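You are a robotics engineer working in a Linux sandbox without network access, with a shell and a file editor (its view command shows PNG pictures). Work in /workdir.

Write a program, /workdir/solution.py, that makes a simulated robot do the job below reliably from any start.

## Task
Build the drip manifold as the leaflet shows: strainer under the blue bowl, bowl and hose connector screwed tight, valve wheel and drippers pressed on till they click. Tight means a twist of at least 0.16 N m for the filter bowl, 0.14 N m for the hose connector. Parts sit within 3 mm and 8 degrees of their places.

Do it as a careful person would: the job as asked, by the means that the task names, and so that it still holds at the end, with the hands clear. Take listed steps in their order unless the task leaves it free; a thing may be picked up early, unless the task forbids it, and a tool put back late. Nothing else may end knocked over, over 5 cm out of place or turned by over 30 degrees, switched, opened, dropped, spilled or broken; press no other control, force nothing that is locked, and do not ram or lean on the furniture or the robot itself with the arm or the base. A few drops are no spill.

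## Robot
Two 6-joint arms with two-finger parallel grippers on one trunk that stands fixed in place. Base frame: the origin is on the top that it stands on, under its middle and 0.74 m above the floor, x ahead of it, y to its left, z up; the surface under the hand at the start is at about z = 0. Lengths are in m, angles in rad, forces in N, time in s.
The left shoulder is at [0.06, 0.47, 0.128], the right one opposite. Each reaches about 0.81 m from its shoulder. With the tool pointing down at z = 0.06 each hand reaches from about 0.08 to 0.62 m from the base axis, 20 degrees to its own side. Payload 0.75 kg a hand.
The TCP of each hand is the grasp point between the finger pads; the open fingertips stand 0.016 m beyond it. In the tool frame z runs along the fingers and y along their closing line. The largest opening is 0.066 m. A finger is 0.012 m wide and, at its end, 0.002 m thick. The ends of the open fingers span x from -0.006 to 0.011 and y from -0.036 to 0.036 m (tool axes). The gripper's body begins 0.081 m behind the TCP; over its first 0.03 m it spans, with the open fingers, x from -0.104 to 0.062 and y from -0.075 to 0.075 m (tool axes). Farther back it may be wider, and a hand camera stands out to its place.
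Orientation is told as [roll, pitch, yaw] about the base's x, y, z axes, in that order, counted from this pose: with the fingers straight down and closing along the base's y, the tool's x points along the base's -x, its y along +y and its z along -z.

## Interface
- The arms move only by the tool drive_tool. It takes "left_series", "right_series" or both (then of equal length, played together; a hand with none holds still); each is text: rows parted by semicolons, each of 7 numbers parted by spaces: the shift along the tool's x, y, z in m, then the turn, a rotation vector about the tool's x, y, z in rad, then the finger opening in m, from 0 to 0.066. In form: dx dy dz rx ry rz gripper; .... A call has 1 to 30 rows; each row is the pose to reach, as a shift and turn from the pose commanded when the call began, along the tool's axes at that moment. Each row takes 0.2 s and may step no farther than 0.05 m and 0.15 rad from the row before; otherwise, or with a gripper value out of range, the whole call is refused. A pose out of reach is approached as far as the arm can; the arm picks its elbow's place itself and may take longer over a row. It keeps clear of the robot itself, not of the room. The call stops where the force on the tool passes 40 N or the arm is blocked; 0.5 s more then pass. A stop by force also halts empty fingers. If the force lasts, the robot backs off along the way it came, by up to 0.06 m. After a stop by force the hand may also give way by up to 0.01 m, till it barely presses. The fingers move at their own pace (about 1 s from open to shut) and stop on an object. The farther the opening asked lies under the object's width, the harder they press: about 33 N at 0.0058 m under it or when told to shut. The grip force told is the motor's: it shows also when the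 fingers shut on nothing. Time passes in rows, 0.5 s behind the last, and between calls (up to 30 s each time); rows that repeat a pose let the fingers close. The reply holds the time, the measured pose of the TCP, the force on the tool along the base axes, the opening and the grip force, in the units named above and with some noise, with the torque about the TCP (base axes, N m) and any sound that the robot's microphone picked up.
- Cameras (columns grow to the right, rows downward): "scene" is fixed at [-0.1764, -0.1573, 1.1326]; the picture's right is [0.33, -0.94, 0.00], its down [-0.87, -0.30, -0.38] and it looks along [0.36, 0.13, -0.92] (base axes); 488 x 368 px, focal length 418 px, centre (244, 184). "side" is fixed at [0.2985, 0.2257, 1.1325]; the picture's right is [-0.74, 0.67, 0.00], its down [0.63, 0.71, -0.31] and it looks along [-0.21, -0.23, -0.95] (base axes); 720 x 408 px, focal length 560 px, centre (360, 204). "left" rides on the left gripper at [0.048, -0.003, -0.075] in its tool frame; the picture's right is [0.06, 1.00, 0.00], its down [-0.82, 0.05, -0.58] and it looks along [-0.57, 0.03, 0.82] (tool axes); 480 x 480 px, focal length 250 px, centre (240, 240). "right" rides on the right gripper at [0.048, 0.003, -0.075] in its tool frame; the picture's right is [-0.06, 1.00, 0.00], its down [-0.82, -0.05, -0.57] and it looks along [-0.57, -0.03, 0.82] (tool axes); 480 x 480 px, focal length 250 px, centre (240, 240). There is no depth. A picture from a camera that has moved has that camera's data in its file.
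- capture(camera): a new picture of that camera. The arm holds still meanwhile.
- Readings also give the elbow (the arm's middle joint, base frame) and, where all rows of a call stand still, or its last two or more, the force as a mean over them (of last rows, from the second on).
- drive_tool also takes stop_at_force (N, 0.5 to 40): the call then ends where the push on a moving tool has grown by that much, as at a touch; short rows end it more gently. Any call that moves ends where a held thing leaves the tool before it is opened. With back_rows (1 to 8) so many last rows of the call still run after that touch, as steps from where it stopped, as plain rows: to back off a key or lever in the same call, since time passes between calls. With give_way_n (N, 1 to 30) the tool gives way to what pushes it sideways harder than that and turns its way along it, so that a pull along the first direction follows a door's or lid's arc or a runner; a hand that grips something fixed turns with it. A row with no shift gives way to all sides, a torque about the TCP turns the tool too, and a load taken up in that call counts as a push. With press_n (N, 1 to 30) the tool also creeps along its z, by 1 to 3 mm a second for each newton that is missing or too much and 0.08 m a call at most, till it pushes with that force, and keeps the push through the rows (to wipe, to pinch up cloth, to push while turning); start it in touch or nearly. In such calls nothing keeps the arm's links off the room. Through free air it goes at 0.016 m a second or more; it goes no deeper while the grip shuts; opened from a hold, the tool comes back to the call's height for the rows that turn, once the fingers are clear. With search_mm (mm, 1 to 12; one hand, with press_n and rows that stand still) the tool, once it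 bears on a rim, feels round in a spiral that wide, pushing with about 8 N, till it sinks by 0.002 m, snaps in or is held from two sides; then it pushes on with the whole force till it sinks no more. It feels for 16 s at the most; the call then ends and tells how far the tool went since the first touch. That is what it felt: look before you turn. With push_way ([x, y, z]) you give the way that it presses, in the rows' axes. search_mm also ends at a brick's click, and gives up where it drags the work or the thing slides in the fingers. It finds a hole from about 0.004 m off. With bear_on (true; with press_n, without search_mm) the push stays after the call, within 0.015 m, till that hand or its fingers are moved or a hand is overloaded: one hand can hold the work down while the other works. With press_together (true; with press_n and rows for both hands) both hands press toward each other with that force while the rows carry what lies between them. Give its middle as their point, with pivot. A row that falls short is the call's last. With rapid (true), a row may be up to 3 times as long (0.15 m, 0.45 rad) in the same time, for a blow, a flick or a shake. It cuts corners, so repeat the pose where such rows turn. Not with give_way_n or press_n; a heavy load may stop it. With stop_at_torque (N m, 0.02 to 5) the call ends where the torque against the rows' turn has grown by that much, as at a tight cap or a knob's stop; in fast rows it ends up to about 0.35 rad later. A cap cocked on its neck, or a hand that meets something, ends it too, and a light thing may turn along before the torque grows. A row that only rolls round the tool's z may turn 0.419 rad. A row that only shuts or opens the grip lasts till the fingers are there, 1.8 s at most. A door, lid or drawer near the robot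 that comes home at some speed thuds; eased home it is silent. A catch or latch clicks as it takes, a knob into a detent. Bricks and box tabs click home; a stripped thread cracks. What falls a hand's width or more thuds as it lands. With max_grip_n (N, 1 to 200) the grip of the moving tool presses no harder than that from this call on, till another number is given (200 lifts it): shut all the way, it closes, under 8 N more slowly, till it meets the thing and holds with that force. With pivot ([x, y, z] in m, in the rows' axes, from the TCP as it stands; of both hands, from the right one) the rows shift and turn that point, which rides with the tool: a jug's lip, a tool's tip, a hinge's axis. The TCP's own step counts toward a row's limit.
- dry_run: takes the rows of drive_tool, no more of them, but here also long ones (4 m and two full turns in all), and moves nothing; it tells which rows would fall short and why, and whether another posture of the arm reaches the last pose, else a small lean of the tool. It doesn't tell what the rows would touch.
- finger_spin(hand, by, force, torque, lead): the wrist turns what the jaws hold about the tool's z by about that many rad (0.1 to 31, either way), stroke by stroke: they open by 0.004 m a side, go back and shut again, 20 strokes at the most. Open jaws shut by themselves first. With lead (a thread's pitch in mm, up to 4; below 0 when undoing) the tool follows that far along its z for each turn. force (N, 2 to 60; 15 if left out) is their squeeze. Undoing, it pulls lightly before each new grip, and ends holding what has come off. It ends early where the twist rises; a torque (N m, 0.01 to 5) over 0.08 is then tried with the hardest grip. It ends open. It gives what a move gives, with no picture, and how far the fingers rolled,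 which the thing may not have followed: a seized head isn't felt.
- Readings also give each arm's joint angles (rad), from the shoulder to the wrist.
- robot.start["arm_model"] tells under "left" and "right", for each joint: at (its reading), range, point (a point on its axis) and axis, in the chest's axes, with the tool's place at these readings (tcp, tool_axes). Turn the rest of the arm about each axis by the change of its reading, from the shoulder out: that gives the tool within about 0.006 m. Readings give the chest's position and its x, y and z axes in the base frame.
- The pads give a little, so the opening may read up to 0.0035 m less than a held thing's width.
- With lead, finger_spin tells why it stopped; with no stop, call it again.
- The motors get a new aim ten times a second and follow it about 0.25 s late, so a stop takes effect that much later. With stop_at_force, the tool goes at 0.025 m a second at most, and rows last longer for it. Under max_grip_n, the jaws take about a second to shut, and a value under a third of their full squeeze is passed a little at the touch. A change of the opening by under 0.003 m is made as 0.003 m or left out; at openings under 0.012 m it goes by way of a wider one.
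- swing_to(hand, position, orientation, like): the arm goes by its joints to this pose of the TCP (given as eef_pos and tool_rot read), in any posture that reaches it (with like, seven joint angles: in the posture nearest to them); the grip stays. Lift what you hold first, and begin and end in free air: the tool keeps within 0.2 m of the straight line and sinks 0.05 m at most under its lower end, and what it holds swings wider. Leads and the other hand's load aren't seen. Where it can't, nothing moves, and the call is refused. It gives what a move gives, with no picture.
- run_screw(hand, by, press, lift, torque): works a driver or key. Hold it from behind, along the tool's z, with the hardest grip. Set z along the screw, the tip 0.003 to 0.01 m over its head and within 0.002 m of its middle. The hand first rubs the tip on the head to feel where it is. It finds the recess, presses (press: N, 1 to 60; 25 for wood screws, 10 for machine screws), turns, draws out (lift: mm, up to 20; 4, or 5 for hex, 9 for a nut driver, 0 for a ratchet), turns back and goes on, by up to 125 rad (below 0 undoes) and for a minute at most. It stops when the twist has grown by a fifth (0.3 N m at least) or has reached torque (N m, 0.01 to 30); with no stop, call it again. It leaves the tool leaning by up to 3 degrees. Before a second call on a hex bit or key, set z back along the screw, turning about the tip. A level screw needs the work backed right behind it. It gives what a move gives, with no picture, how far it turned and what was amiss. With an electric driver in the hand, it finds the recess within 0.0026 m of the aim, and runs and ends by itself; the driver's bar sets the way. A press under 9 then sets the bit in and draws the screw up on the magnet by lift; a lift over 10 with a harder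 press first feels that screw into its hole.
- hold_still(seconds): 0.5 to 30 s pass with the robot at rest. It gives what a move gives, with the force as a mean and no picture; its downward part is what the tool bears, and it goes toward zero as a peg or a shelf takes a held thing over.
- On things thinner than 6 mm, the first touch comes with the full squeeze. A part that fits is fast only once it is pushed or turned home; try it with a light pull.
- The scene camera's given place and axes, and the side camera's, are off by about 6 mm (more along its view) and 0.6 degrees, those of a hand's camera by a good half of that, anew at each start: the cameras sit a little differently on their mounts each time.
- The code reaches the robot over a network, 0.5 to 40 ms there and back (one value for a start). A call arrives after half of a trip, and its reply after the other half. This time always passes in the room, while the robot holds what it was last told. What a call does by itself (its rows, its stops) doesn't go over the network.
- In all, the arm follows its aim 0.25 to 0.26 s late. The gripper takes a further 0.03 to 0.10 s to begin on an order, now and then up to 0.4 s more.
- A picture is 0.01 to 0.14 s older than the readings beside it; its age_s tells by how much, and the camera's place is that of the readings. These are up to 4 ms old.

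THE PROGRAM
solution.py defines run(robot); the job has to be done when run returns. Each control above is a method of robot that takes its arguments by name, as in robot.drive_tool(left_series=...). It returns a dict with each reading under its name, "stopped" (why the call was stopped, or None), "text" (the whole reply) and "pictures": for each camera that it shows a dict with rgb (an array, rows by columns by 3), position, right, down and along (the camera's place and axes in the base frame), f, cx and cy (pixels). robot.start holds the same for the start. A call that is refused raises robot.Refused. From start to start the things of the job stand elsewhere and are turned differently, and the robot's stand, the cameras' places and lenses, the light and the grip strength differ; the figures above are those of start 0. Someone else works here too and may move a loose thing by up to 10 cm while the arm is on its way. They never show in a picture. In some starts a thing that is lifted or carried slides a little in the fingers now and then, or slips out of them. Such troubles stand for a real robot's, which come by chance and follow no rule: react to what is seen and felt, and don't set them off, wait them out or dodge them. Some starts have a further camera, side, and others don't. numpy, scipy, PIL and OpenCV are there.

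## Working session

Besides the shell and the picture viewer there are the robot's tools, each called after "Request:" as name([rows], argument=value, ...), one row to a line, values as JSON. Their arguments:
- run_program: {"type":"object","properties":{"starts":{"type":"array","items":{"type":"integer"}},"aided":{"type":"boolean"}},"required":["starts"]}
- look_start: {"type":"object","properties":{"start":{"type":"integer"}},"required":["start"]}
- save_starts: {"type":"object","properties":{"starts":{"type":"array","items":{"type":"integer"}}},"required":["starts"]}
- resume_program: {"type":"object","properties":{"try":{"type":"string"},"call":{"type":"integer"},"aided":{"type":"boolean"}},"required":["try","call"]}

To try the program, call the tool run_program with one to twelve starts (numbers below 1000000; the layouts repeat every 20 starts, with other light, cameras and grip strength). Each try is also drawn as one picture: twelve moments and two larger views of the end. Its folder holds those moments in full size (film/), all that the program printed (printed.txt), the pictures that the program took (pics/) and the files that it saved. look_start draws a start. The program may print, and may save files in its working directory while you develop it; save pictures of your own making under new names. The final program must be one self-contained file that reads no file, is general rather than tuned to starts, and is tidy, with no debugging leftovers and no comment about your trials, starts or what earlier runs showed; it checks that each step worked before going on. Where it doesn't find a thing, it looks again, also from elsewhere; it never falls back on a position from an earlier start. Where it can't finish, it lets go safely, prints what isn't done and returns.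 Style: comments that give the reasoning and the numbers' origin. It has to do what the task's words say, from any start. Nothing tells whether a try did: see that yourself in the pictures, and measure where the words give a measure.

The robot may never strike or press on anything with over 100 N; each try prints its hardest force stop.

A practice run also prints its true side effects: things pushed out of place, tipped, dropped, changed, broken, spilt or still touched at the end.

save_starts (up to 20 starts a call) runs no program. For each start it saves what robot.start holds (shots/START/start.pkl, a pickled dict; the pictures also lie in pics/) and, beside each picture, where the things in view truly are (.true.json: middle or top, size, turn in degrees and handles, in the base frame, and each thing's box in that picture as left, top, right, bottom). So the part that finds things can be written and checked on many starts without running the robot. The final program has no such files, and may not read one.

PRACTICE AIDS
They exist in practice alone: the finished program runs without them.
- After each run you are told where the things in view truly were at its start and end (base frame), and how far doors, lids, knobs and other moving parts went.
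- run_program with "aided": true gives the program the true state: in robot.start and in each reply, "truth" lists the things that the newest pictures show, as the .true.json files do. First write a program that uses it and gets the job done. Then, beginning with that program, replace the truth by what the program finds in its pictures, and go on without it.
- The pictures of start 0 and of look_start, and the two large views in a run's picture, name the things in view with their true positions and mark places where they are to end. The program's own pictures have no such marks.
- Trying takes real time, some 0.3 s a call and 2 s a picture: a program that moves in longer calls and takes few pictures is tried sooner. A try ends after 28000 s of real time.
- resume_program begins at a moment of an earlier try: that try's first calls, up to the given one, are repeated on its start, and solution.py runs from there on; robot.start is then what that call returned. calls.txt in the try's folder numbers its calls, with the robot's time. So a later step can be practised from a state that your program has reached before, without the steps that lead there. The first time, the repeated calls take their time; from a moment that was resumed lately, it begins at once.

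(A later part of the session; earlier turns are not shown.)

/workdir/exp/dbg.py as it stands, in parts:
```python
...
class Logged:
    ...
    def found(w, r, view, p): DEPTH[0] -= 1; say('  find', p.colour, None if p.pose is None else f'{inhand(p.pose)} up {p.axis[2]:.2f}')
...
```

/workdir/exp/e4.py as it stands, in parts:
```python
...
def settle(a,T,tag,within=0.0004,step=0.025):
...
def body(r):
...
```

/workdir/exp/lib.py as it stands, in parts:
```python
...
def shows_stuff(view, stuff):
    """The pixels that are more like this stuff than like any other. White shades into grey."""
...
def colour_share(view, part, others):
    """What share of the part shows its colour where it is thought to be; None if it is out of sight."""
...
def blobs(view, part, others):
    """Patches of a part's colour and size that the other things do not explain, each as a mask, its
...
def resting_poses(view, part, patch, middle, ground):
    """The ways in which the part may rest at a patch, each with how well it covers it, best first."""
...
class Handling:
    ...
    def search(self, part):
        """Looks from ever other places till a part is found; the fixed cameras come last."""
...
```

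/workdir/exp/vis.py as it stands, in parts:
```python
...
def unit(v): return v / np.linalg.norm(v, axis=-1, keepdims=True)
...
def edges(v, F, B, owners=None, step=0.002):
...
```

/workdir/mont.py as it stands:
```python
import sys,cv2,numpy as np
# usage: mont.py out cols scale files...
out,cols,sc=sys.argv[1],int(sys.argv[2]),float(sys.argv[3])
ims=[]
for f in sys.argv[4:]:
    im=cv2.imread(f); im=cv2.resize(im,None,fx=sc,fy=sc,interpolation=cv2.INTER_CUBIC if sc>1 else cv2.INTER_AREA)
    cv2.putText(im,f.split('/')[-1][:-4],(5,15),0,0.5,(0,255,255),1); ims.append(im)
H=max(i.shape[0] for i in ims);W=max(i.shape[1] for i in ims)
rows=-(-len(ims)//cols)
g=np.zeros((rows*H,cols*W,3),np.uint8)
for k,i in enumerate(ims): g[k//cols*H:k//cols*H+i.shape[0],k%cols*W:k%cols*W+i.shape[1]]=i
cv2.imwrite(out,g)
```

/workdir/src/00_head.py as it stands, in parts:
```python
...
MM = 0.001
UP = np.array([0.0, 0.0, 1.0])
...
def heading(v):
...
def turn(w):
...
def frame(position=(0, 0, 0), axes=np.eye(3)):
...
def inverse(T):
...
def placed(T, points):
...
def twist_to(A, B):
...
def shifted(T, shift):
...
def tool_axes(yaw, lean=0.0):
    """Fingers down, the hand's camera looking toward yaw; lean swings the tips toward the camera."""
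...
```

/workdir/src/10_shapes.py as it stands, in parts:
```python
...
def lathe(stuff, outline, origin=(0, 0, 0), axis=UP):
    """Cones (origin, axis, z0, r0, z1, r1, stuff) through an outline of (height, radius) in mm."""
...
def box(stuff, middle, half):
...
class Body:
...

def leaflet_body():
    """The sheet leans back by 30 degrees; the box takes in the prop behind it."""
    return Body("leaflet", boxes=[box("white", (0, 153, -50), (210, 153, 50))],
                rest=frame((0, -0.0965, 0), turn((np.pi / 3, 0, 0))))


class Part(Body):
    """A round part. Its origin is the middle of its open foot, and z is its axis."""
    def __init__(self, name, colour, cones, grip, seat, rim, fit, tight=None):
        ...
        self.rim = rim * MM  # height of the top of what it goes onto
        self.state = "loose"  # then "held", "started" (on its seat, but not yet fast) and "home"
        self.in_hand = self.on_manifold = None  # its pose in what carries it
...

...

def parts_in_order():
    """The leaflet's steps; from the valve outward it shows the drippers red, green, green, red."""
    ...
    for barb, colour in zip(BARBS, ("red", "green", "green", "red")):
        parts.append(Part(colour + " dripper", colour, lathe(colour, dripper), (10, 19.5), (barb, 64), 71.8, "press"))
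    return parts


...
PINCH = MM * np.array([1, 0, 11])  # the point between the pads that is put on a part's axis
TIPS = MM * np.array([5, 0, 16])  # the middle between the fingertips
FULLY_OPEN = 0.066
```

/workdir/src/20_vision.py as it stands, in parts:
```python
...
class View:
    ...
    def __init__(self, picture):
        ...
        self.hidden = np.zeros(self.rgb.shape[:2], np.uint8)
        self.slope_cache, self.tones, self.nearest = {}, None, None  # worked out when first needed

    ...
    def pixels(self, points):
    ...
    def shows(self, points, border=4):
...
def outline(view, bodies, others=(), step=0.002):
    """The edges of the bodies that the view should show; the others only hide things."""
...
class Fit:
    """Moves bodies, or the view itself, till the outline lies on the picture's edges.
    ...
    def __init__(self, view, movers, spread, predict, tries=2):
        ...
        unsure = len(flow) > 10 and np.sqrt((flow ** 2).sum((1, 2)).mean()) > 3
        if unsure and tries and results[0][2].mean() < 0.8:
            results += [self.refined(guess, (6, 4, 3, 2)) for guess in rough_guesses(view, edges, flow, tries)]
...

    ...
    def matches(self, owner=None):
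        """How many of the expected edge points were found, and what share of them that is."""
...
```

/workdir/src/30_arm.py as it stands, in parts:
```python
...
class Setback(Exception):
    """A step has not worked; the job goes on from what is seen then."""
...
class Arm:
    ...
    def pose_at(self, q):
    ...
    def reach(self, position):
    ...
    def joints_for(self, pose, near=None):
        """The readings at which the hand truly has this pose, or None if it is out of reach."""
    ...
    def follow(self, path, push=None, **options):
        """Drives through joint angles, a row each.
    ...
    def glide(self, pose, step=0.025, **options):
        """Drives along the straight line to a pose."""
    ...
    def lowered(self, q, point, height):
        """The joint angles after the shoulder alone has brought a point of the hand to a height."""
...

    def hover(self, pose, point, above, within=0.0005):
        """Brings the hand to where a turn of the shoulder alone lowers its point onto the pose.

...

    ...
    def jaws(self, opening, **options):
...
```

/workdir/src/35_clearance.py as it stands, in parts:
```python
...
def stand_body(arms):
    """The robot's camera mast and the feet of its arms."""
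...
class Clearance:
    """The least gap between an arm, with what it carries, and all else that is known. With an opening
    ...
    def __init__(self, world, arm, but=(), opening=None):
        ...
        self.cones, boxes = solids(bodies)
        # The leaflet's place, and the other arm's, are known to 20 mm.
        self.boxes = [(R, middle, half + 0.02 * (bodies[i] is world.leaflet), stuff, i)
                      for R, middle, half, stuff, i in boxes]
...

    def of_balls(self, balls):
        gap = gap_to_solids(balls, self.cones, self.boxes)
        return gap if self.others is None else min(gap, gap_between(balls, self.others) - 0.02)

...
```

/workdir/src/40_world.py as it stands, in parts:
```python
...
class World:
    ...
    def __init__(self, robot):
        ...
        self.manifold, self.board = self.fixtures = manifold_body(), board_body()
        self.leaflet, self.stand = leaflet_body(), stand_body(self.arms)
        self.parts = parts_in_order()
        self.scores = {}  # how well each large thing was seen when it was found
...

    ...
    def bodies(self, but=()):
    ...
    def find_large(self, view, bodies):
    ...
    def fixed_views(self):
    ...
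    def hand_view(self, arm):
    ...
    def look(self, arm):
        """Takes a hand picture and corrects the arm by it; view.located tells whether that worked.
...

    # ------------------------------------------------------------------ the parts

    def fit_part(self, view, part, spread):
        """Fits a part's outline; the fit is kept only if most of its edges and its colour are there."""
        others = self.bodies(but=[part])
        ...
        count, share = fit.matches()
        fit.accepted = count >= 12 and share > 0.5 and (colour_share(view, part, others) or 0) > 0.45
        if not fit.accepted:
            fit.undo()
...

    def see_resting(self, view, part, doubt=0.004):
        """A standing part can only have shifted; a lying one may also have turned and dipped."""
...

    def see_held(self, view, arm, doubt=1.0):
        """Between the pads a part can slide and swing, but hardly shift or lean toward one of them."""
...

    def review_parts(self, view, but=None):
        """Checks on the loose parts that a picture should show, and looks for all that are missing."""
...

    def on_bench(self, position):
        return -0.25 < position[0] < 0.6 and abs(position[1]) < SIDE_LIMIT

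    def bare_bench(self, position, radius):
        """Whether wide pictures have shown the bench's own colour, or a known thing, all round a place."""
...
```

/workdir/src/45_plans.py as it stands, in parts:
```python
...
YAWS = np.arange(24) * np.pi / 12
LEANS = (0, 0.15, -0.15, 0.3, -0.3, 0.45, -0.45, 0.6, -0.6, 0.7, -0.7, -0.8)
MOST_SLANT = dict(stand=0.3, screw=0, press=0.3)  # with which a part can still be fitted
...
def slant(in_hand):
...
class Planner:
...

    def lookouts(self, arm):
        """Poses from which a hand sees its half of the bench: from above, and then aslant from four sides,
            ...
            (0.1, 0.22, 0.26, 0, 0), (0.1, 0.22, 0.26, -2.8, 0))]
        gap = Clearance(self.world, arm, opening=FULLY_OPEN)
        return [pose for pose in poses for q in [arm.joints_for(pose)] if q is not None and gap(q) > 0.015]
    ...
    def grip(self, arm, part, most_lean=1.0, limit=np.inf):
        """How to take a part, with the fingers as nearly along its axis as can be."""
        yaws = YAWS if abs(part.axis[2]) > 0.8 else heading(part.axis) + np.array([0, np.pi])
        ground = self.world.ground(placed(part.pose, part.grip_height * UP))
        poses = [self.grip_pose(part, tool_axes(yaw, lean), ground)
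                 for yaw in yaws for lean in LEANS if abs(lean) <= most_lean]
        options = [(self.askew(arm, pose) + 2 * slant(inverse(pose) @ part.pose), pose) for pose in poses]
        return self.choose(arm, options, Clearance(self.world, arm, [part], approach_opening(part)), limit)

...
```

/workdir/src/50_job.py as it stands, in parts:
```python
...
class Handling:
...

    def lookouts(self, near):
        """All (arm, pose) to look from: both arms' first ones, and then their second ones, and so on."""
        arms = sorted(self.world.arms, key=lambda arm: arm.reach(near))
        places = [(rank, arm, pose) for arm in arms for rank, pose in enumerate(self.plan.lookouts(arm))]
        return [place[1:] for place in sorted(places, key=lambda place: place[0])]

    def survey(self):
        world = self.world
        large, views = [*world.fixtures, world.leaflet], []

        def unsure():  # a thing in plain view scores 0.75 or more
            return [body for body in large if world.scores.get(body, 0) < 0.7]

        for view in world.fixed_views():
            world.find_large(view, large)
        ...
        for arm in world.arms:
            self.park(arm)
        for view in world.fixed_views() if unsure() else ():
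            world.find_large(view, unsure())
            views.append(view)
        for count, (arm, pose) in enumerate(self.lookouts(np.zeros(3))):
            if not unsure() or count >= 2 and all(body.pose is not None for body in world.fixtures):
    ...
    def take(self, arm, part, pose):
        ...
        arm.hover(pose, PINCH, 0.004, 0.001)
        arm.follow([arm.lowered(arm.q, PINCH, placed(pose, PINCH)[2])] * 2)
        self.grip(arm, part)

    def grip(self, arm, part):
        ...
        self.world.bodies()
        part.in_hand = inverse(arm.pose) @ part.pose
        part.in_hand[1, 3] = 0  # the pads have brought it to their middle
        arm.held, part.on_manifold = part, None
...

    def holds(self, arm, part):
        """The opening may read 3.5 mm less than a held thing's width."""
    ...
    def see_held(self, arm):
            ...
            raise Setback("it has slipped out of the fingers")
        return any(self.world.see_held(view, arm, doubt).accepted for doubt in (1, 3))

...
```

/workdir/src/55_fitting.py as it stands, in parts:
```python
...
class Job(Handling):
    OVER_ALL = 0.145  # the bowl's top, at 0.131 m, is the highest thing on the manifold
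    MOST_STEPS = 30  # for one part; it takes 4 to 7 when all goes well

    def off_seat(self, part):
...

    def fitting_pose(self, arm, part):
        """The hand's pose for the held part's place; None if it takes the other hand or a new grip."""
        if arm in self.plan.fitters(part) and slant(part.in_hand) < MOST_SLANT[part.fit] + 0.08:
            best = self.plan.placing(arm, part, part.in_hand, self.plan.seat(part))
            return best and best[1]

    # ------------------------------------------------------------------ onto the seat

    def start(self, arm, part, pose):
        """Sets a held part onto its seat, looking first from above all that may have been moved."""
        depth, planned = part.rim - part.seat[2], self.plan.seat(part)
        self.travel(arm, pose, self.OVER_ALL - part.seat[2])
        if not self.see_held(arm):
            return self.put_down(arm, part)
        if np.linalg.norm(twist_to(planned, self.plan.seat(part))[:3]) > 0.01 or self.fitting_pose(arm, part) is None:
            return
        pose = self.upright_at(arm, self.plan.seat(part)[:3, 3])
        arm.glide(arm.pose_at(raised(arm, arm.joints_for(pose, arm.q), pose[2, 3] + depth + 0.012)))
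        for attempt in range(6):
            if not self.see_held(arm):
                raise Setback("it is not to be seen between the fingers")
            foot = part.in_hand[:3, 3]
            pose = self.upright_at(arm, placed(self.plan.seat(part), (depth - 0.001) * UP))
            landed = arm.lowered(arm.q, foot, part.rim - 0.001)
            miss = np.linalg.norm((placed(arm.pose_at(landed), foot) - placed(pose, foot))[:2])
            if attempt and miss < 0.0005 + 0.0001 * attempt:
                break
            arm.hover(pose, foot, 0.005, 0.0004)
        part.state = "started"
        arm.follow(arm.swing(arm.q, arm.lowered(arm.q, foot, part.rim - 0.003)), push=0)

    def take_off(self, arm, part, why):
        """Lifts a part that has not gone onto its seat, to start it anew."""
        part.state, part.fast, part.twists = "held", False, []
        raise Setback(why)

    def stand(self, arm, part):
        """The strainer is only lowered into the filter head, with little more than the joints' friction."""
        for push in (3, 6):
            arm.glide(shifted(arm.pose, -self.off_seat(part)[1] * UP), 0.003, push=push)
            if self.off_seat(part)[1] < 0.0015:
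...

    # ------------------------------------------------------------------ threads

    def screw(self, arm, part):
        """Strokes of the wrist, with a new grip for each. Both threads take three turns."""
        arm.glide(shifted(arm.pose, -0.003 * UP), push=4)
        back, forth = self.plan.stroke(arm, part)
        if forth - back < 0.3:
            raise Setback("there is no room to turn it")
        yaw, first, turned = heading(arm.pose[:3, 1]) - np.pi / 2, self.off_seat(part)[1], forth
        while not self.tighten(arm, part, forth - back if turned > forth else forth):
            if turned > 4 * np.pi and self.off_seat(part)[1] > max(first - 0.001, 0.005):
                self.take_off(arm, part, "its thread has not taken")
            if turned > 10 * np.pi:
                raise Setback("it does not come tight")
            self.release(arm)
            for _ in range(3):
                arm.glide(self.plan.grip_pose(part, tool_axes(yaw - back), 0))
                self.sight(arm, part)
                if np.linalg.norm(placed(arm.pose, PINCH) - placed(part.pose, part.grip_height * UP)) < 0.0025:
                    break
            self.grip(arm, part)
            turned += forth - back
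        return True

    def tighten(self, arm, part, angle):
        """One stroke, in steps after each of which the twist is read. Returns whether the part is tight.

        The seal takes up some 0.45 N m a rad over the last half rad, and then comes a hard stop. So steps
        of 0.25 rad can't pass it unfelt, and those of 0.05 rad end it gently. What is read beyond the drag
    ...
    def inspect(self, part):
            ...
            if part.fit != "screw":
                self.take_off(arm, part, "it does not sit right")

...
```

```bash
cd /workdir && for s in 0 21 50; do echo "-- $s"; awk '/== valve wheel started/{c++} c==1' runs/014_start$s/log.txt | sed 's/ \[(\[.*$//' | cut -c1-110; done; for s in 0 21 50; do for p in "filter bowl" "hose connector"; do awk -v p="== $p started" 'index($0,p){c++} c==1' runs/014_start$s/log.txt | python3 -c "
import sys,re
tot=0;last=None;hs=[]
for l in sys.stdin:
    m=re.search(r'roll (\S+)',l)
    if 'jaws' in l: last=None
    if 'seated' in l: hs.append(re.search(r'foot \[(.*?)\]',l).group(1).split()[2])
    if m:
        r=float(m.group(1)); tot+= abs(r-last) if last is not None else 0.1; last=r
print('$s $p',round(tot/6.283,2),' '.join(hs))"; done; done; cat runs/014_start0/printed.txt | head; ls -la --time-style=full-iso runs/014_start*/d0008.jpg runs/014_start*/log.txt
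```

```text
-- 0
 528 == valve wheel started
 529   push 3 foot [ 1.  -0.2  8.5] axis [-0.1  0.1] F [ 1.5 -1.4  3.9] tw 0.02 roll 0.131 lag 5 w 30.4
 530   push 6 foot [ 0.4 -0.1  7.8] axis [0.  0.1] F [1.1 1.6 4.7] tw -0.02 roll 0.131 lag 4 w 30.4
 531   push 9 foot [ 0.4 -0.1  7.8] axis [0.  0.1] F [0.2 1.5 7.8] tw -0.01 roll 0.131 lag 5 w 30.4
 532   push 12 foot [ 0.3 -0.   7.7] axis [ 0. -0.] F [2.2 4.3 9.4] tw -0.04 roll 0.134 lag 1 w 30.4
 533   push 15 foot [ 0.4 -0.   7.6] axis [ 0.1 -0. ] F [ 2.   3.9 15.1] tw -0.05 roll 0.134 lag 1 w 30.4
 534   push 18 foot [0.3 0.1 7.4] axis [ 0.1 -0. ] F [ 1.7  3.4 15.1] tw -0.00 roll 0.134 lag 1 w 30.4
 535   push 21 foot [0.3 0.1 7.4] axis [ 0.1 -0. ] F [ 1.8  2.9 15.7] tw -0.00 roll 0.134 lag 1 w 30.4
 536   push 24 foot [ 2.1 -0.5  3.1] axis [-0.4  0.1] F [ 4.4  7.5 14.8] tw -0.02 roll 0.135 lag 1 w 30.4
 537   push 24 foot [ 2.2 -0.4  3.1] axis [-0.5  0.1] F [ 2.9  3.  20.1] tw 0.01 roll 0.134 lag 1 w 30.4
 538   push 27 foot [ 2.  -0.5  2.8] axis [-0.4  0.1] F [ 0.5  2.5 31.3] tw -0.05 roll 0.138 lag -2 w 30.4
 539   push 0 foot [ 1.9 -0.5  2.7] axis [-0.3  0. ] F [2.1 1.2 7.3] tw 0.04 roll 0.138 lag 1 w 30.4
 540  look r loc=1 [(141, 0.91), (0, 0.0)] bias [-0.1  0.1  0.2] man [ 157.  -172.1] -97.8 t=834
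 540   held white ok=1 61 0.91 foot [-0.8 -0.1 20. ] axis [-8.2  0.3] | seat foot [0.1 0.  3.3] axis [-0.1 -0.
 541   jaws 45 -> 45.3 0.0
-- 21
 507 == valve wheel started
 508   push 3 foot [-0.1 -0.1  9.1] axis [0. 0.] F [-1.  -0.5  1.8] tw -0.02 roll 0.009 lag -0 w 31.0
 509   push 6 foot [ 0.4 -0.1  7.4] axis [-0.  0.] F [0.1 1.2 3.3] tw 0.01 roll 0.009 lag -0 w 31.0
 510   push 6 foot [ 0.1 -0.   7.1] axis [ 0. -0.] F [0.8 0.6 4.6] tw -0.01 roll 0.009 lag -0 w 31.0
 511   push 9 foot [-0.1 -0.   7. ] axis [ 0.1 -0. ] F [0.2 2.3 8.2] tw -0.03 roll 0.009 lag -0 w 31.0
 512   push 12 foot [0.  0.5 4. ] axis [ 0.  -0.1] F [2.2 6.8 4.8] tw -0.00 roll 0.008 lag 0 w 31.0
 513   push 12 foot [-0.1  0.5  1. ] axis [ 0.  -0.1] F [1.9 6.3 5.8] tw 0.02 roll 0.008 lag 0 w 31.0
 514   push 12 foot [-0.2  0.4 -0.1] axis [ 0.1 -0.1] F [ 1.7  3.8 11. ] tw -0.02 roll 0.008 lag 0 w 31.0
 515   push 12 foot [-0.2  0.4 -0.1] axis [ 0.1 -0.1] F [ 1.8  3.5 11.2] tw -0.01 roll 0.008 lag 0 w 31.0
 516   push 15 foot [-0.3  0.4 -0.3] axis [0.2 0.1] F [ 1.9  6.  11.1] tw 0.02 roll 0.002 lag 7 w 31.0
 517    !! heard: snap
 517   push 18 foot [-0.5  0.5 -1.4] axis [ 0.2 -0. ] F [ 1.3  8.5 10.7] tw -0.03 roll 0.003 lag 9 w 31.0
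 518   push 0 foot [-0.5  0.5 -1.4] axis [0.2 0. ] F [ 0.2 -2.   1.5] tw 0.02 roll 0.003 lag 3 w 31.0
 519   jaws 45 -> 44.8 0.0
-- 50
 511 == valve wheel started
 512   push 3 foot [0.1 0.3 5. ] axis [-0.1  0. ] F [ 0.1 -1.9  2.6] tw 0.03 roll -0.080 lag -4 w 31.0
 513   push 3 foot [0.  0.4 2. ] axis [-0.1 -0. ] F [-0.1 -2.4  3. ] tw 0.00 roll -0.080 lag -4 w 31.0
 514   push 3 foot [-0.4 -0.1  0.5] axis [-0.1  0. ] F [ 0.8 -1.5  9.3] tw -0.00 roll -0.080 lag -3 w 31.0
 515   push 3 foot [-0.7 -0.2  0.5] axis [0.  0.1] F [-0.1  1.2 11.9] tw -0.01 roll -0.080 lag -3 w 31.0
 516   push 6 foot [-0.8 -0.3  0.4] axis [0.2 0.1] F [-0.7 -1.3 15.3] tw -0.00 roll -0.080 lag -3 w 31.0
 517   push 9 foot [-0.8 -0.2  0.4] axis [ 0.3 -0.1] F [ 1.3 -3.8 18.4] tw -0.00 roll -0.083 lag -1 w 31.0
 518   push 12 foot [-0.6 -0.3  0.4] axis [ 0.4 -0. ] F [ 1.  -3.4 17.7] tw -0.00 roll -0.083 lag 3 w 31.0
 519   push 15 foot [-0.6 -0.2  0.3] axis [ 0.4 -0. ] F [-0.7  0.7 16.8] tw 0.02 roll -0.083 lag 2 w 31.0
 520   push 18 foot [-0.5 -0.2  0.3] axis [ 0.4 -0. ] F [ 1.8 -2.6 18.9] tw 0.00 roll -0.084 lag 3 w 31.0
 521    !! heard: snap
 521   push 21 foot [-0.2 -0.1 -0.5] axis [ 0.3 -0. ] F [ 0.4 -3.1 17. ] tw -0.00 roll -0.083 lag 2 w 31.0
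 522   push 0 foot [-0.4  0.1 -0.6] axis [ 0.4 -0.2] F [-2.8  2.9  5.7] tw 0.03 roll -0.086 lag 4 w 31.0
 523   jaws 45 -> 45.0 0.0
0 filter bowl 3.21 9.3 9.2 7.4 5.9 4.5 3.3 1.7 0.2
0 hose connector 3.21 5.6 5.5 5.4 4.9 4.5 4.6 3.9 4. 3.9 3.1 3.2 2.9 3. 2.9 2.4 2.6 1.9 1.7 1.3 0.9 0.6 -0. 0.
21 filter bowl 2.99 8. 6.7 5.4 4. 2.3 1.2
21 hose connector 3.1 4.7 4.5 4.2 3.8 3.6 3.1 3.1 3.1 2.6 2.5 1.9 1.9 1.8 1.8 1.2 1. 1. 0.5 0.1 -0.4 -0.3
50 filter bowl 2.99 8. 8.1 6.7 6.6 5.2 3.7 2.3 2.4 0.9
50 hose connector 2.98 5.3 4.9 4.5 4.4 4.3 3.8 3.9 3.6 3.8 3.1 3.2 2.7 2.6 1.8 1.6 1.5 1.1 1. 0.8 0.6 0.3 0. -0.2
Stopped: red dripper: no hand can get at it.
Not done: red dripper.
calls 808 real 1049
-rw-r--r-- 1 agent agent 217901 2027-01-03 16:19:13.324594716 +0000 runs/014_start0/d0008.jpg
-rw-r--r-- 1 agent agent  62550 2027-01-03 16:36:31.389514173 +0000 runs/014_start0/log.txt
-rw-r--r-- 1 agent agent  56623 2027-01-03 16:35:07.311041790 +0000 runs/014_start21/log.txt
-rw-r--r-- 1 agent agent  63095 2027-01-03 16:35:39.274180753 +0000 runs/014_start50/log.txt
```

```bash
cd /workdir && ls shots/0 shots/1 pics | head -40; python3 mont.py view/a.png 2 1.3 start0/pics/000_scene.png start0/pics/000_side.png; cat exp/t6.py exp/replay.py
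```

```text
pics:

shots/0:
pics
start.pkl

shots/1:
pics
start.pkl
import sys; sys.path.insert(0,'/workdir/exp')
from lib import *
np.set_printoptions(suppress=True,linewidth=220,formatter={'float':lambda x:f'{x:.0f}'})
WS=pickle.load(open('exp/layouts.pkl','rb'))
def desc(arm,pose,w,part,op):
    q=arm.joints_for(shifted(pose,0.015*UP)); g=Clearance(w,arm,[part],op)(q)
    yaw=np.degrees(wrapped(heading(pose[:3,1])-np.pi/2-heading(pose[:3,3]-arm.chain.shoulder)))
    lean=np.degrees(np.arcsin(pose[2,0]))
    return f'{arm.side[0]}{arm.reach(pose[:3,3])*100:.0f}/{yaw:.0f}/{lean:.0f}'+(f'/g{g*1000:.0f}' if g<0.0145 else '')
for s in map(int,sys.argv[1:]) if sys.argv[1:] else range(20):
    d=pickle.load(open(f'shots/{s}/start.pkl','rb'))
    class R: pass
    r=R(); r.start=d; w=World(r); t0=time.time(); P=Planner(w)
    for b,T in zip((w.manifold,w.board,w.leaflet,*w.parts),WS[s]): b.pose=T
    w.wide_views=[(x,shows_stuff(x,'bench')) for x in (View(d['pictures']['scene']),View(d['pictures']['side']))]
    print('layout',s)
    sup=min(w.arms,key=lambda a:a.reach(w.board.position))
    parts=w.parts[:4]+sorted(w.parts[4:],key=lambda p:-sup.reach(p.position) if p.pose is not None else 0)
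    for p in parts:
        if p.pose is None: print('  ',p.name,'unknown'); continue
        out=f'   {p.colour:6s}'
        try:
            for k in range(3):
                arm,pose=P.fetch(p); out+=' take '+desc(arm,pose,w,p,approach_opening(p)); ih=inverse(pose)@p.pose
                arm.q=arm.joints_for(pose)
                if arm in P.fitters(p) and slant(ih)<MOST_SLANT[p.fit]+0.08:
                    b=P.placing(arm,p,ih,P.seat(p)); out+=' seat '+(desc(arm,b[1],w,p,p.grip_width+0.014) if b else 'NONE'); break
                b=P.relay(arm,p,ih)
                p.pose=b[1]@ih; out+=f' put {b[0]*1000} '+desc(arm,b[1],w,p,p.grip_width+0.014)
        except Setback as e: out+=f' SETBACK {e}'
        p.on_manifold=frame(p.seat); print(out)
    print('   time',round(time.time()-t0,1))
import sys,os,pickle,types
class End(BaseException): pass
class Fake:
    class Refused(Exception): pass
    def __init__(s,d,upto=None):
        s.log=pickle.load(open(d+'/log.pkl','rb')); s.start=s.log[0][2]; s.i=0; s.upto=upto or len(s.log)-1
    def __getattr__(s,n):
        def f(**kw):
            if s.i>=s.upto: raise End()
            s.i+=1; m,k,o=s.log[s.i]
            assert m==n,(s.i,m,n)
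            return o
        return f
def load(d,fresh=False):
    src=open('/workdir/solution.py' if fresh else d+'/solution.py').read()
    M=types.ModuleType('m'); exec(compile(src,'sol','exec'),M.__dict__); return M
def replay(d,upto=None,fresh=False):
    d='/workdir/runs/'+[x for x in sorted(os.listdir('/workdir/runs')) if x.startswith(d)][0]
    M=load(d,fresh); r=Fake(d,upto); j=M.Job(r)
    try: j.build()
    except End: pass
    except M.Setback as e: print('setback',e)
    return M,j,r
```

View /workdir/runs/014_start0/d0806.jpg

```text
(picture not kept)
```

```bash
cd /workdir && cp -r src tmp/src_before_15 && cat > tmp/p1.py <<'EOF'
import sys; sys.path.insert(0,'/workdir')
from sub import *
# ---- shapes
sub('10_shapes.py','''def leaflet_body():
    """The sheet leans back by 30 degrees; the box takes in the prop behind it."""
    return Body("leaflet", boxes=[box("white", (0, 153, -50), (210, 153, 50))],''','''def leaflet_body(thickness):
    """The sheet leans back by 30 degrees; a thickness of 100 mm takes in the prop behind it."""
    return Body("leaflet", boxes=[box("white", (0, 153, -thickness / 2), (210, 153, thickness / 2))],''')
between('10_shapes.py','''        self.state = "loose"  # then''','''def parts_in_order''','''        self.depth = self.rim - self.seat[2]
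        self.clear_height = self.height - self.grip_height + 0.035  # lifts the fingertips 30 mm over it
        self.state = "loose"  # then "held", "started" (on its seat, but not yet fast) and "home"
        self.in_hand = self.on_manifold = None  # its pose in what carries it
        self.gripped = None  # its pose in the hand when it was last known for sure
        self.last_seen = None  # where it was when it went missing
        self.starts = self.misses = 0  # how often it has been set onto its seat, and has not gone on
        self.turned, self.twists = 0.0, []  # how far the hand has turned it, and what it felt
        self.fast = False  # its snap has been heard, or its twist felt

    def lose(self):
        self.last_seen = self.position
        self.state, self.pose, self.on_manifold = "loose", None, None


''')
sub('10_shapes.py','''        parts.append(Part(colour + " dripper", colour, lathe(colour, dripper), (10, 19.5), (barb, 64), 71.8, "press"))''',
'''        parts.append(Part(colour + " dripper", colour, lathe(colour, dripper), (9, 19.5), (barb, 64), 71.8, "press"))''')
# ---- vision
sub('20_vision.py','results[0][2].mean() < 0.8','results[0][2].sum() <= 0.8 * len(results[0][2])')
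sub('20_vision.py','''        self.slope_cache, self.tones''','''        self.located = False  # whether its pose has been corrected by the things that it shows
        self.slope_cache, self.tones''')
# ---- arm
sub('30_arm.py','''    def hover(self, pose, point''','''    def settle(self, point, height):
        """Brings a point of the hand to within 1 mm of a height; the shoulder may need urging."""
        for _ in range(4):
            self.follow([self.lowered(self.q, point, height)] * 2)
            if abs(placed(self.pose, point)[2] - height) < 0.001:
                break

    def hover(self, pose, point''')
# ---- clearance
sub('35_clearance.py','''        # The leaflet's place, and the other arm's, are known to 20 mm.
        self.boxes = [(R, middle, half + 0.02 * (bodies[i] is world.leaflet), stuff, i)''','''        self.boxes = [(R, middle, half + world.leaflet_doubt * (bodies[i] is world.leaflet), stuff, i)''')
sub('35_clearance.py','''    def of_balls(self, balls):
''','''    def of_balls(self, balls):
        """The other arm is given 20 mm more, since both may be off their readings."""
''')
# ---- world
sub('40_world.py','''        self.leaflet, self.stand = leaflet_body(), stand_body(self.arms)
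''','''        self.leaflet, self.stand = leaflet_body(100), stand_body(self.arms)
        self.leaflet_doubt = 0.02  # as placed by a fixed camera
''')
sub('40_world.py','''    # ------------------------------------------------------------------ the parts
''','''    def see_leaflet(self, view):
        """Where a located hand picture shows the sheet's edges, the hands may go nearer to it."""
        if view.located and self.leaflet.pose is not None:
            sheet, others = leaflet_body(1), self.bodies(but=[self.leaflet])
            sheet.pose = self.leaflet.pose
            spread = np.eye(6)[:, [0, 1, 5]] * self.ROUGH
            count, share = Fit(view, [sheet], spread, lambda: outline(view, [sheet], others)).matches()
            if count >= 25 and share > 0.6:
                self.leaflet.pose, self.leaflet_doubt = sheet.pose, 0.004

    # ------------------------------------------------------------------ the parts
''')
sub('40_world.py','''        """Fits a part's outline; the fit is kept only if most of its edges and its colour are there."""''',
'''        """Fits a part's outline; the fit is kept only if enough of its edges and its colour are there.
        The blue bowl on the blue bench shows barely half of its edges."""''')
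sub('40_world.py','''        fit.accepted = count >= 12 and share > 0.5 and (colour_share(view, part, others) or 0) > 0.45
''','''        colour = colour_share(view, part, others) or 0
        fit.accepted = count >= 12 and share > 0.35 and colour > 0.4 and share + colour > 1
''')
between('40_world.py','    def see_held(self, view, arm','    def review_parts','''    def see_held(self, view, arm):
        """Between the pads a part can slide and swing, but hardly shift or lean toward one of them.

        One picture tells little of a shift along the line of sight. So the part is taken to sit as it
        was gripped, or to have slid up or down, unless a swing or a shift forward fits plainly better."""
        part, tool = arm.held, arm.pose
        (x, y, _), found = tool[:3, :3].T, []
        for forward, upward, swing in ((0.0004, 0.002, 0.02), (0.0004, 0.005, 0.15), (0.003, 0.005, 0.15)):
            part.in_hand = part.gripped
            lever = placed(tool, part.in_hand[:3, 3]) - placed(tool, PINCH)
            spread = np.c_[np.r_[x, 0 * x] * forward, np.r_[y, 0 * y] * 0.0005, np.r_[UP, 0 * UP] * upward,
                           np.r_[np.cross(y, lever), y] * swing, np.r_[np.cross(x, lever), x] * 0.015]
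            self.bodies()
            fit = self.fit_part(view, part, spread)
            found.append((fit.matches()[1] * fit.accepted - 0.1 * len(found), fit, inverse(tool) @ part.pose))
            if found[-1][0] > 0.85:
                break
        _, fit, part.in_hand = max(found, key=lambda entry: entry[0])
        if fit is not found[0][1]:
            part.gripped = part.in_hand
        return fit

    def see_seated(self, view, part):
        """On its seat a part may stand higher or lower, and a little aslant."""
        part.on_manifold = frame(np.r_[part.seat[:2], max(part.on_manifold[2, 3], part.seat[2])])
        self.bodies()
        fit = self.fit_part(view, part, np.eye(6)[:, :5] * (0.0005, 0.0005, 0.003, 0.03, 0.03))
        part.on_manifold = inverse(self.manifold.pose) @ part.pose
        return fit

    def find_part(self, view, part):
        """Looks for a part on its seat, and then all over a picture; else part.pose stays None."""
        if part.starts and view.located:
            part.on_manifold = frame(part.seat + part.depth / 2 * UP)
            if self.see_seated(view, part).accepted:
                part.state = "started"
                return
        part.pose, part.on_manifold, found = None, None, []
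        for blob in blobs(view, part, self.bodies()):
            poses = resting_poses(view, part, *blob)
            standing = [entry for entry in poses if entry[1][2, 2] > 0.9]
            for cover, pose in standing + [entry for entry in poses[:3] if entry is not standing[0]]:
                part.pose = frame(pose[:3, 3] + (self.ground(pose[:3, 3]) - blob[2]) * UP, pose[:3, :3])
                if cover > 0.4 and self.on_bench(view, part):
                    fit = self.see_resting(view, part)
                    # Parts stand unless they have fallen, which settles close calls.
                    score = cover + fit.matches()[1] * fit.accepted + 0.15 * (part.axis[2] > 0.9)
                    if fit.accepted or part.colour != "white":  # glare and floor are white too
                        found.append((score, part.pose))
        part.pose = max(found, key=lambda entry: entry[0])[1] if found else None

''')
between('40_world.py','    def on_bench(self, position)','    def bare_bench','''    def on_bench(self, view, part):
        """Whether the picture shows bench, board or slab round a part, and not floor or wall."""
        angle = np.arange(16) * np.pi / 8
        ring = part.position * (1, 1, 0) + 0.05 * np.c_[np.cos(angle), np.sin(angle), 0 * angle]
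        u, v = view.pixels(ring[view.shows(ring)]).round().astype(int).T
        return self.ground(part.position) > 0.005 or shows_stuff(view, "bench")[v, u].sum() > 0.25 * len(u)

''')
# ---- plans
between('45_plans.py','    def lookouts(self, arm)','        gap = Clearance(self.world, arm, opening=FULLY_OPEN)','''    def lookouts(self, arm, ahead):
        """Poses from which a hand sees its half of the bench: from above, and then aslant from four sides,
        since the top of a part may glare, or another thing may hide it. The first two look along the
        things that stand so far ahead, which then show between the fingers."""
        side, ahead = np.sign(arm.chain.shoulder[1]), np.clip(ahead, 0.08, 0.25)
        poses = [frame((x, y * side, z), tool_axes(yaw * side, lean)) for x, y, z, yaw, lean in (
            (ahead, 0.25, 0.29, -1.55, 0.4), (ahead, 0.08, 0.26, 1.55, 0), (0.3, 0.2, 0.24, 3.1, 0),
            (0.1, 0.22, 0.26, 0, 0), (0.1, 0.22, 0.26, -2.8, 0))]
''')
sub('45_plans.py','''        yaws = YAWS if abs(part.axis[2]) > 0.8 else heading(part.axis) + np.array([0, np.pi])
        ground = self.world.ground(placed(part.pose, part.grip_height * UP))
        poses = [self.grip_pose(part, tool_axes(yaw, lean), ground)
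                 for yaw in yaws for lean in LEANS if abs(lean) <= most_lean]
        options = [(self.askew(arm, pose) + 2 * slant(inverse(pose) @ part.pose), pose) for pose in poses]
''','''        yaws = YAWS if abs(part.axis[2]) > 0.8 else heading(part.axis) + YAWS[np.abs(np.sin(YAWS)) < 0.6]
        ground = self.world.ground(placed(part.pose, part.grip_height * UP))
        poses = [self.grip_pose(part, tool_axes(yaw, lean), ground)
                 for yaw in yaws for lean in LEANS if abs(lean) <= most_lean]
        # The pads turn a lying part into line, but only a want of room is a reason to make them.
        options = [(self.askew(arm, pose) + 2 * slant(inverse(pose) @ part.pose) + 4 * abs(pose[:3, 1] @ part.axis),
                    pose) for pose in poses]
''')
# ---- job
between('50_job.py','    def lookouts(self, near)','    def survey','''    def lookouts(self, near):
        """All (arm, pose) to look from, two for each arm in turn, the arm nearer to a place first."""
        arms = sorted(self.world.arms, key=lambda arm: arm.reach(near))
        places = [(rank // 2, arm, pose) for arm in arms for rank, pose in enumerate(self.plan.lookouts(arm, near[0]))]
        return [place[1:] for place in sorted(places, key=lambda place: place[0])]

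    def look_from(self, arm, pose):
        arm.opening = FULLY_OPEN
        self.travel(arm, pose)
        view = self.world.look(arm)
        self.world.see_leaflet(view)
        return view

''')
between('50_job.py','''        for count, (arm, pose) in enumerate(self.lookouts(np.zeros(3)))''','''        self.park(arm)
        for view in world.fixed_views():
            world.review''','''        for count, (arm, pose) in enumerate(self.lookouts(np.array([0.16, 0, 0]))):
            if not unsure() or count >= 4 and all(body.pose is not None for body in world.fixtures):
                break
            self.travel(arm, pose)
            world.find_large(world.hand_view(arm), unsure())
        if any(body.pose is None for body in world.fixtures):
            raise Setback("the manifold or the board of parts is not to be seen")
        views += [self.look_from(*self.lookouts(fixture.position)[0]) for fixture in world.fixtures]
        world.wide_views = [(view, shows_stuff(view, "bench")) for view in views]
        world.review_parts(views[-1])

    def search(self, part):
        """Looks from ever other places till a part is found; the fixed cameras come last."""
        world = self.world
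        places = self.lookouts(world.board.position if part.last_seen is None else part.last_seen)
        for _ in places:
            self.searched[part] = count = self.searched.get(part, part.last_seen is None) + 1
            arm, pose = places[(count - 1) % len(places)]
            world.review_parts(self.look_from(arm, pose))
            if part.pose is not None:
                return
''')
sub('50_job.py','''        arm.follow([arm.lowered(arm.q, PINCH, placed(pose, PINCH)[2])] * 2)
''','''        arm.settle(PINCH, placed(pose, PINCH)[2])
''')
between('50_job.py','''        part.in_hand = inverse(arm.pose) @ part.pose
''','''    def holds(''','''        # The pads have brought it to their middle, and into line with them.
        seen = inverse(arm.pose) @ part.pose
        middle, axis = placed(seen, part.grip_height * UP) * (1, 0, 1), unit(seen[:3, 2] * (1, 0, 1))
        axes = turn((0, np.arctan2(axis[0], axis[2]), 0))
        part.in_hand = part.gripped = frame(middle - part.grip_height * axis, axes)
        arm.held, part.on_manifold = part, None
        if part.state == "loose":
            part.state, part.fast = "held", False

''')
sub('50_job.py','''        return any(self.world.see_held(view, arm, doubt).accepted for doubt in (1, 3))''','''        return self.world.see_held(view, arm).accepted''')
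# ---- fitting
sub('55_fitting.py','''    MOST_STEPS = 30  # for one part; it takes 4 to 7 when all goes well
''','''    MOST_STEPS = 40  # for one part; it takes 4 to 7 when all goes well
    # A dripper finds its barb from 1.2 mm off. After two misses these places round the seat are tried (tool axes).
    AIMS = MM * np.array([(0, 0), (0, 0), (1.2, 0), (-1.2, 0), (2.2, 0), (-2.2, 0), (0, 1), (0, -1)])
''')
between('55_fitting.py','    def fitting_pose','    # ------------------------------------------------------------------ threads','''    def fitting_pose(self, arm, part):
        """The hand's pose for the held part's place; None if it takes the other hand or a new grip."""
        pads = placed(inverse(part.in_hand), PINCH)[2]
        firm = max(part.grip_height - 0.015, 0.004) < pads < part.body_height + 0.001
        if arm in self.plan.fitters(part) and firm and slant(part.in_hand) < MOST_SLANT[part.fit] + 0.08:
            best = self.plan.placing(arm, part, part.in_hand, self.plan.seat(part))
            return best and best[1]

    # ------------------------------------------------------------------ onto the seat

    def target(self, arm, part):
        aside = arm.pose[:3, :2] @ self.AIMS[part.misses % len(self.AIMS)]
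        return self.plan.seat(part)[:3, 3] + aside * (1, 1, 0)

    def start(self, arm, part, pose):
        """Sets a held part onto its seat, looking first from above all that may have been moved."""
        planned = self.plan.seat(part)
        self.travel(arm, pose, self.OVER_ALL - part.seat[2])
        if not self.see_held(arm):
            return self.put_down(arm, part)
        moved = np.linalg.norm(twist_to(planned, self.plan.seat(part))[:3])
        if moved > 0.01 or self.fitting_pose(arm, part) is None:
            return
        pose = self.upright_at(arm, self.target(arm, part))
        arm.glide(arm.pose_at(raised(arm, arm.joints_for(pose, arm.q), pose[2, 3] + part.depth + 0.012)))
        for attempt in range(6):
            if not self.see_held(arm):
                raise Setback("it is not to be seen between the fingers")
            foot = part.in_hand[:3, 3]
            pose = self.upright_at(arm, self.target(arm, part) + (part.depth - 0.001) * UP)
            landed = arm.lowered(arm.q, foot, part.rim - 0.001)
            miss = np.linalg.norm((placed(arm.pose_at(landed), foot) - placed(pose, foot))[:2])
            if attempt and miss < 0.0005 + 0.0001 * attempt:
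                break
            arm.hover(pose, foot, 0.005, 0.0004)
        part.state = "started"
        part.starts += 1
        arm.follow(arm.swing(arm.q, arm.lowered(arm.q, foot, part.rim - 0.003)), push=0)

    def take_off(self, part, why):
        """Has a part that has not gone onto its seat lifted, to start it anew."""
        part.state, part.fast = "held", False
        part.misses += 1
        raise Setback(why)

    def missed(self, arm, part):
        """A part that bears on top of its seat tells its true height, and so what the camera can't:
        how far along the line of sight it sits in the fingers."""
        error = np.clip(self.off_seat(part)[1] - part.depth, -0.004, 0.004)
        sight = unit(part.in_hand[:3, 3] - arm.mount[:3, 3])
        part.in_hand = part.gripped = shifted(part.in_hand, -error * sight / (arm.pose[2, :3] @ sight))
        self.take_off(part, "it has missed its seat")

    def stand(self, arm, part):
        """The strainer is only lowered into the filter head, with little more than the joints' friction."""
        for push in (3, 6):
            arm.glide(shifted(arm.pose, -self.off_seat(part)[1] * UP), 0.003, push=push)
            if self.off_seat(part)[1] < 0.0015:
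                break
        if self.off_seat(part)[1] > part.depth / 2:
            self.missed(arm, part)
        return True

    # ------------------------------------------------------------------ push fits

    def push_home(self, arm, pose, most, gentle_over=np.inf):
        """Pushes the hand toward a pose, ever harder while it sticks, till a snap is heard, the force
        reads most (N), or it is 3 mm past the pose. While it is more than gentle_over above the pose,
        15 N are enough: the most that friction alone reads. Returns whether it snapped."""
        snaps, push = arm.snaps, 3
        while arm.snaps == snaps and push < 45 and arm.pose[2, 3] > pose[2, 3] - 0.003:
            height = arm.pose[2, 3]
            try:
                arm.glide(shifted(pose, (height - 0.001 - pose[2, 3]) * UP), push=push)
            except Setback:  # the robot's own limit of 40 N
                break
            if arm.force[2] > (15 if arm.pose[2, 3] > pose[2, 3] + gentle_over else most):
                break
            push += 3 * (arm.pose[2, 3] > height - 0.001)
        arm.glide(arm.pose, push=0)
        return arm.snaps > snaps

    def press(self, arm, part):
        """From about 25 N on, a part slides between the pads; if that is too little, press_down follows.
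        It is only let go where it is far enough on not to fall off."""
        if self.push_home(arm, self.upright_at(arm, self.target(arm, part)), 22, part.depth - 0.001):
            return True
        self.see_held(arm)
        if self.off_seat(part)[1] > 0.55 * part.depth:
            self.missed(arm, part)
        if not self.centred(part):
            self.take_off(part, "it has gone down beside its seat")
        return False

    def press_down(self, arm, part):
        """Presses with the fingertips on the part's top, 10 mm apart to leave a nozzle free."""
        axes = tool_axes(heading(arm.pose[:3, 1]) - np.pi / 2)
        proud = self.off_seat(part)[1]
        pose = frame(placed(self.plan.seat(part), (part.body_height + proud) * UP) - axes @ TIPS, axes)
        arm.jaws(0.01)
        arm.hover(pose, TIPS, part.height - part.body_height + 0.004)
        arm.hover(pose, TIPS, 0.003)
        arm.follow(arm.swing(arm.q, arm.lowered(arm.q, TIPS, placed(pose, TIPS)[2])), push=0)
        part.fast = self.push_home(arm, shifted(pose, -max(proud, 0) * UP), 36)
        self.rise(arm, 0.025)

''')
between('55_fitting.py','    def screw(self','    def tighten','''    def screw(self, arm, part):
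        """Strokes of the wrist, with a new grip for each. Both threads take three turns, so the first
        two and a third are run in whole strokes."""
        arm.glide(shifted(arm.pose, -0.003 * UP), push=4)
        back, forth = self.plan.stroke(arm, part)
        if forth - back < 0.3:
            raise Setback("there is no room to turn it")
        yaw, angle = heading(arm.pose[:3, 1]) - np.pi / 2, forth
        first_height, first_turned = self.off_seat(part)[1], part.turned
        while not self.tighten(arm, part, angle):
            turned = part.turned - first_turned
            if turned > 4 * np.pi and self.off_seat(part)[1] > max(first_height - 0.001, 0.005):
                self.take_off(part, "its thread has not taken")
            if turned > 10 * np.pi:
                raise Setback("it does not come tight")
            self.release(arm)
            for _ in range(3):
                arm.glide(self.plan.grip_pose(part, tool_axes(yaw - back), 0))
                self.sight(arm, part)
                if np.linalg.norm(placed(arm.pose, PINCH) - placed(part.pose, part.grip_height * UP)) < 0.0025:
                    break
            self.grip(arm, part)
            angle = forth - back
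        return True

''')
sub('55_fitting.py','self.take_off(arm, part, "it does not sit right")','self.take_off(part, "it does not sit right")')
EOF
python3 tmp/p1.py; awk '/== filter bowl started/{c++} c==1' runs/014_start21/log.txt | sed 's/ \[(\[.*$//' | cut -c1-110 | head -60
```

```text
 120 == filter bowl started
 121   push 4 foot [-0.1  0.7  8.5] axis [-0.  -0.2] F [1.1 0.5 3.2] tw -0.01 roll 0.057 lag 2 w 41.0
 121   stroke [-1.5, 1.5]
 122   push 4 foot [-0.2  0.6  8.5] axis [ 0.  -0.1] F [ 0.1 -1.   3.9] tw 0.05 roll 0.157 lag 5 w 41.0
 123   push 4 foot [-0.1  0.6  8.4] axis [-0. -0.] F [-1.3 -3.5  1.1] tw 0.05 roll 0.401 lag 13 w 41.0
 124   push 4 foot [-0.2  0.6  8.2] axis [ 0.1 -0. ] F [-0.9 -2.9  0.9] tw 0.09 roll 0.658 lag 10 w 41.0
 125   push 4 foot [-0.3  0.6  8.1] axis [ 0.1 -0. ] F [-1.3 -3.   2.6] tw 0.05 roll 0.912 lag 8 w 41.0
 126   push 4 foot [-0.2  0.4  7.9] axis [0.1 0. ] F [-0.4 -2.5  1.4] tw 0.02 roll 1.159 lag 12 w 41.0
 127   push 4 foot [-0.2  0.3  7.8] axis [0.2 0.1] F [-0.3  1.1  1.8] tw 0.12 roll 1.410 lag 12 w 41.0
 130   mean twist 0.077
 131   push 4 foot [-0.3  0.3  7.6] axis [0.4 0. ] F [-1.6  0.4  2. ] tw 0.10 roll 1.559 lag 12 w 41.0
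 132   jaws 57 -> 57.1 0.1
 135  look r loc=1 [(244, 0.8), (33, 0.58)] bias [-0. -0.  0.] man [ 147.8 -148.8] -88.7 t=232
 135   seated blue ok=1 142 0.93 foot [0.2 0.5 8. ] axis [-0.  -0.3]
 136   jaws 0 -> 42.1 33.2
 137   push 4 foot [0.7 0.2 8. ] axis [-0.  -0.3] F [-0.5  0.3  2.5] tw 0.09 roll -1.347 lag 8 w 42.1
 138   push 4 foot [0.8 0.1 7.9] axis [-0.  -0.3] F [0.  0.3 2.6] tw 0.03 roll -1.095 lag 5 w 42.1
 139   push 4 foot [ 1.  -0.1  7.8] axis [-0.1 -0.3] F [ 0.9 -0.8  2.2] tw 0.03 roll -0.846 lag 7 w 42.1
 140   push 4 foot [ 1.1 -0.1  7.6] axis [-0.2 -0.3] F [-0.6 -3.6  4.9] tw 0.08 roll -0.599 lag 9 w 42.1
 141   push 4 foot [ 1.4 -0.2  7.5] axis [-0.6 -0.2] F [-0.8 -7.3  0.7] tw 0.02 roll -0.344 lag 3 w 42.1
 142   push 4 foot [ 1.3 -0.4  7.3] axis [-0.6 -0.1] F [-0.2 -5.4  1.9] tw 0.05 roll -0.101 lag 9 w 42.1
 143   push 4 foot [ 1.2 -0.7  7.2] axis [-0.6 -0. ] F [-1.6 -5.6  2.3] tw 0.02 roll 0.149 lag 7 w 42.1
 144   push 4 foot [ 1.1 -0.8  7.1] axis [-0.6  0. ] F [-1.4 -5.4  1.8] tw 0.03 roll 0.398 lag 7 w 42.1
 145   push 4 foot [ 1.1 -0.9  7. ] axis [-0.6  0.1] F [ -1.8 -10.1   2.4] tw 0.03 roll 0.649 lag 4 w 42.1
 146   push 4 foot [ 0.9 -1.1  6.9] axis [-0.6  0.2] F [-1.5 -9.5  3.8] tw 0.06 roll 0.896 lag 5 w 42.1
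 147   push 4 foot [ 0.7 -1.3  6.9] axis [-0.6  0.3] F [ 0.   0.2 -2.9] tw 0.06 roll 1.147 lag 3 w 42.1
 148   push 4 foot [ 0.6 -1.3  6.7] axis [-0.3  0.2] F [-0.2  4.   4.8] tw 0.04 roll 1.395 lag 4 w 42.1
 149   push 4 foot [ 0.5 -1.3  6.7] axis [-0.4  0.2] F [0.1 5.8 0. ] tw 0.08 roll 1.541 lag 7 w 42.1
 150   jaws 57 -> 57.1 0.2
 153  look r loc=1 [(242, 0.8), (33, 0.56)] bias [ 0.  0. -0.] man [ 147.7 -149.3] -88.7 t=266
 153   seated blue ok=1 144 0.88 foot [ 0.7 -0.1  6.7] axis [-0.7  0.4]
 154   jaws 0 -> 42.5 33.3
 155   push 4 foot [0.1 0.2 6.6] axis [-0.5  0.4] F [1.5 8.5 2.1] tw 0.06 roll -1.353 lag 10 w 42.5
 156   push 4 foot [0.1 0.1 6.5] axis [-0.4  0.4] F [-0.7 -3.1  0.2] tw 0.02 roll -1.100 lag 6 w 42.5
 157   push 4 foot [ 0.2 -0.   6.2] axis [-0.3  0.5] F [-0.1 -2.6  0.5] tw 0.06 roll -0.852 lag 7 w 42.5
 158   push 4 foot [ 0.3 -0.   6.1] axis [-0.2  0.6] F [-1.7 -2.5  0.3] tw 0.07 roll -0.606 lag 10 w 42.5
 159   push 4 foot [ 0.1 -0.2  6.3] axis [0.1 0.6] F [ 1.2  2.7 -0.2] tw 0.11 roll -0.358 lag 10 w 42.5
 160   push 4 foot [ 0.1 -0.3  6.1] axis [0.3 0.5] F [0.  3.7 0.4] tw 0.06 roll -0.109 lag 10 w 42.5
 161   push 4 foot [ 0.3 -0.3  5.8] axis [0.4 0.4] F [1.6 5.6 0.9] tw 0.03 roll 0.141 lag 8 w 42.5
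 162   push 4 foot [ 0.2 -0.4  5.7] axis [0.6 0.3] F [ 1.2  9.6 -0.1] tw 0.04 roll 0.396 lag 1 w 42.5
 163   push 4 foot [ 0.2 -0.3  5.8] axis [0.7 0.1] F [ 0.5  5.9 -0.1] tw 0.03 roll 0.644 lag 3 w 42.5
 164   push 4 foot [ 0.2 -0.5  5.6] axis [0.9 0. ] F [ 1.8 11.9  1.1] tw 0.01 roll 0.895 lag 1 w 42.5
 165   push 4 foot [-0.2 -0.6  5.1] axis [ 0.9 -0.3] F [ 1.4 10.8  1.1] tw 0.06 roll 1.138 lag 7 w 42.5
 166   push 4 foot [-0.2 -0.6  5.1] axis [ 0.7 -0.4] F [ 1.  14.6  2.7] tw 0.04 roll 1.396 lag -1 w 42.5
 167   push 4 foot [-0.6 -0.5  5. ] axis [ 1.  -0.6] F [ 1.8 15.   2.7] tw 0.00 roll 1.541 lag 4 w 42.5
 168   jaws 57 -> 57.4 0.1
 171  look r loc=1 [(242, 0.79), (33, 0.56)] bias [ 0.  0. -0.] man [ 147.8 -149.4] -88.7 t=299
 171   seated blue ok=1 135 0.89 foot [-0.1  0.3  5.4] axis [ 0.2 -0.1]
 172   jaws 0 -> 41.6 32.4
 173   push 4 foot [ 0.7 -0.   5.3] axis [ 0.2 -0.1] F [ 0.5 -0.3 -0.1] tw 0.05 roll -1.344 lag 7 w 41.6
 174   push 4 foot [ 0.9 -0.2  5.1] axis [ 0.2 -0.1] F [1.5 0.6 0.5] tw 0.01 roll -1.100 lag 14 w 41.6
 175   push 4 foot [ 1.1 -0.3  5.1] axis [ 0.2 -0.1] F [ 0.8 -0.5  2.6] tw 0.05 roll -0.850 lag 14 w 41.4
 176   push 4 foot [ 1.1 -0.5  4.9] axis [ 0.2 -0.2] F [ 0.2 -5.2  0.5] tw 0.03 roll -0.593 lag 8 w 41.4
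 177   push 4 foot [ 1.1 -0.6  4.8] axis [ 0.1 -0.3] F [1.9 1.7 0.2] tw 0.09 roll -0.348 lag 12 w 41.4
 178   push 4 foot [ 0.9 -0.6  4.6] axis [-0.  -0.3] F [-0.5 -6.4  1.3] tw 0.07 roll -0.093 lag 6 w 41.4
 179   push 4 foot [ 0.8 -0.7  4.5] axis [-0.1 -0.3] F [-0.8 -6.4  0. ] tw 0.07 roll 0.150 lag 12 w 41.4
 180   push 4 foot [ 0.8 -0.9  4.4] axis [-0.2 -0.3] F [-0.4 -6.6  0.3] tw 0.03 roll 0.399 lag 11 w 41.4
 181   push 4 foot [ 0.7 -1.1  4.2] axis [-0.4 -0.3] F [-1.  -7.4  1.5] tw 0.04 roll 0.656 lag 3 w 41.4
 182   push 4 foot [ 0.7 -1.2  4.1] axis [-0.5 -0.2] F [-0.8 -7.6  1.4] tw 0.06 roll 0.904 lag 3 w 41.4
 183   push 4 foot [ 0.7 -1.2  4. ] axis [-0.5 -0.2] F [-2.1 -6.8  2.2] tw 0.06 roll 1.144 lag 12 w 41.4
```

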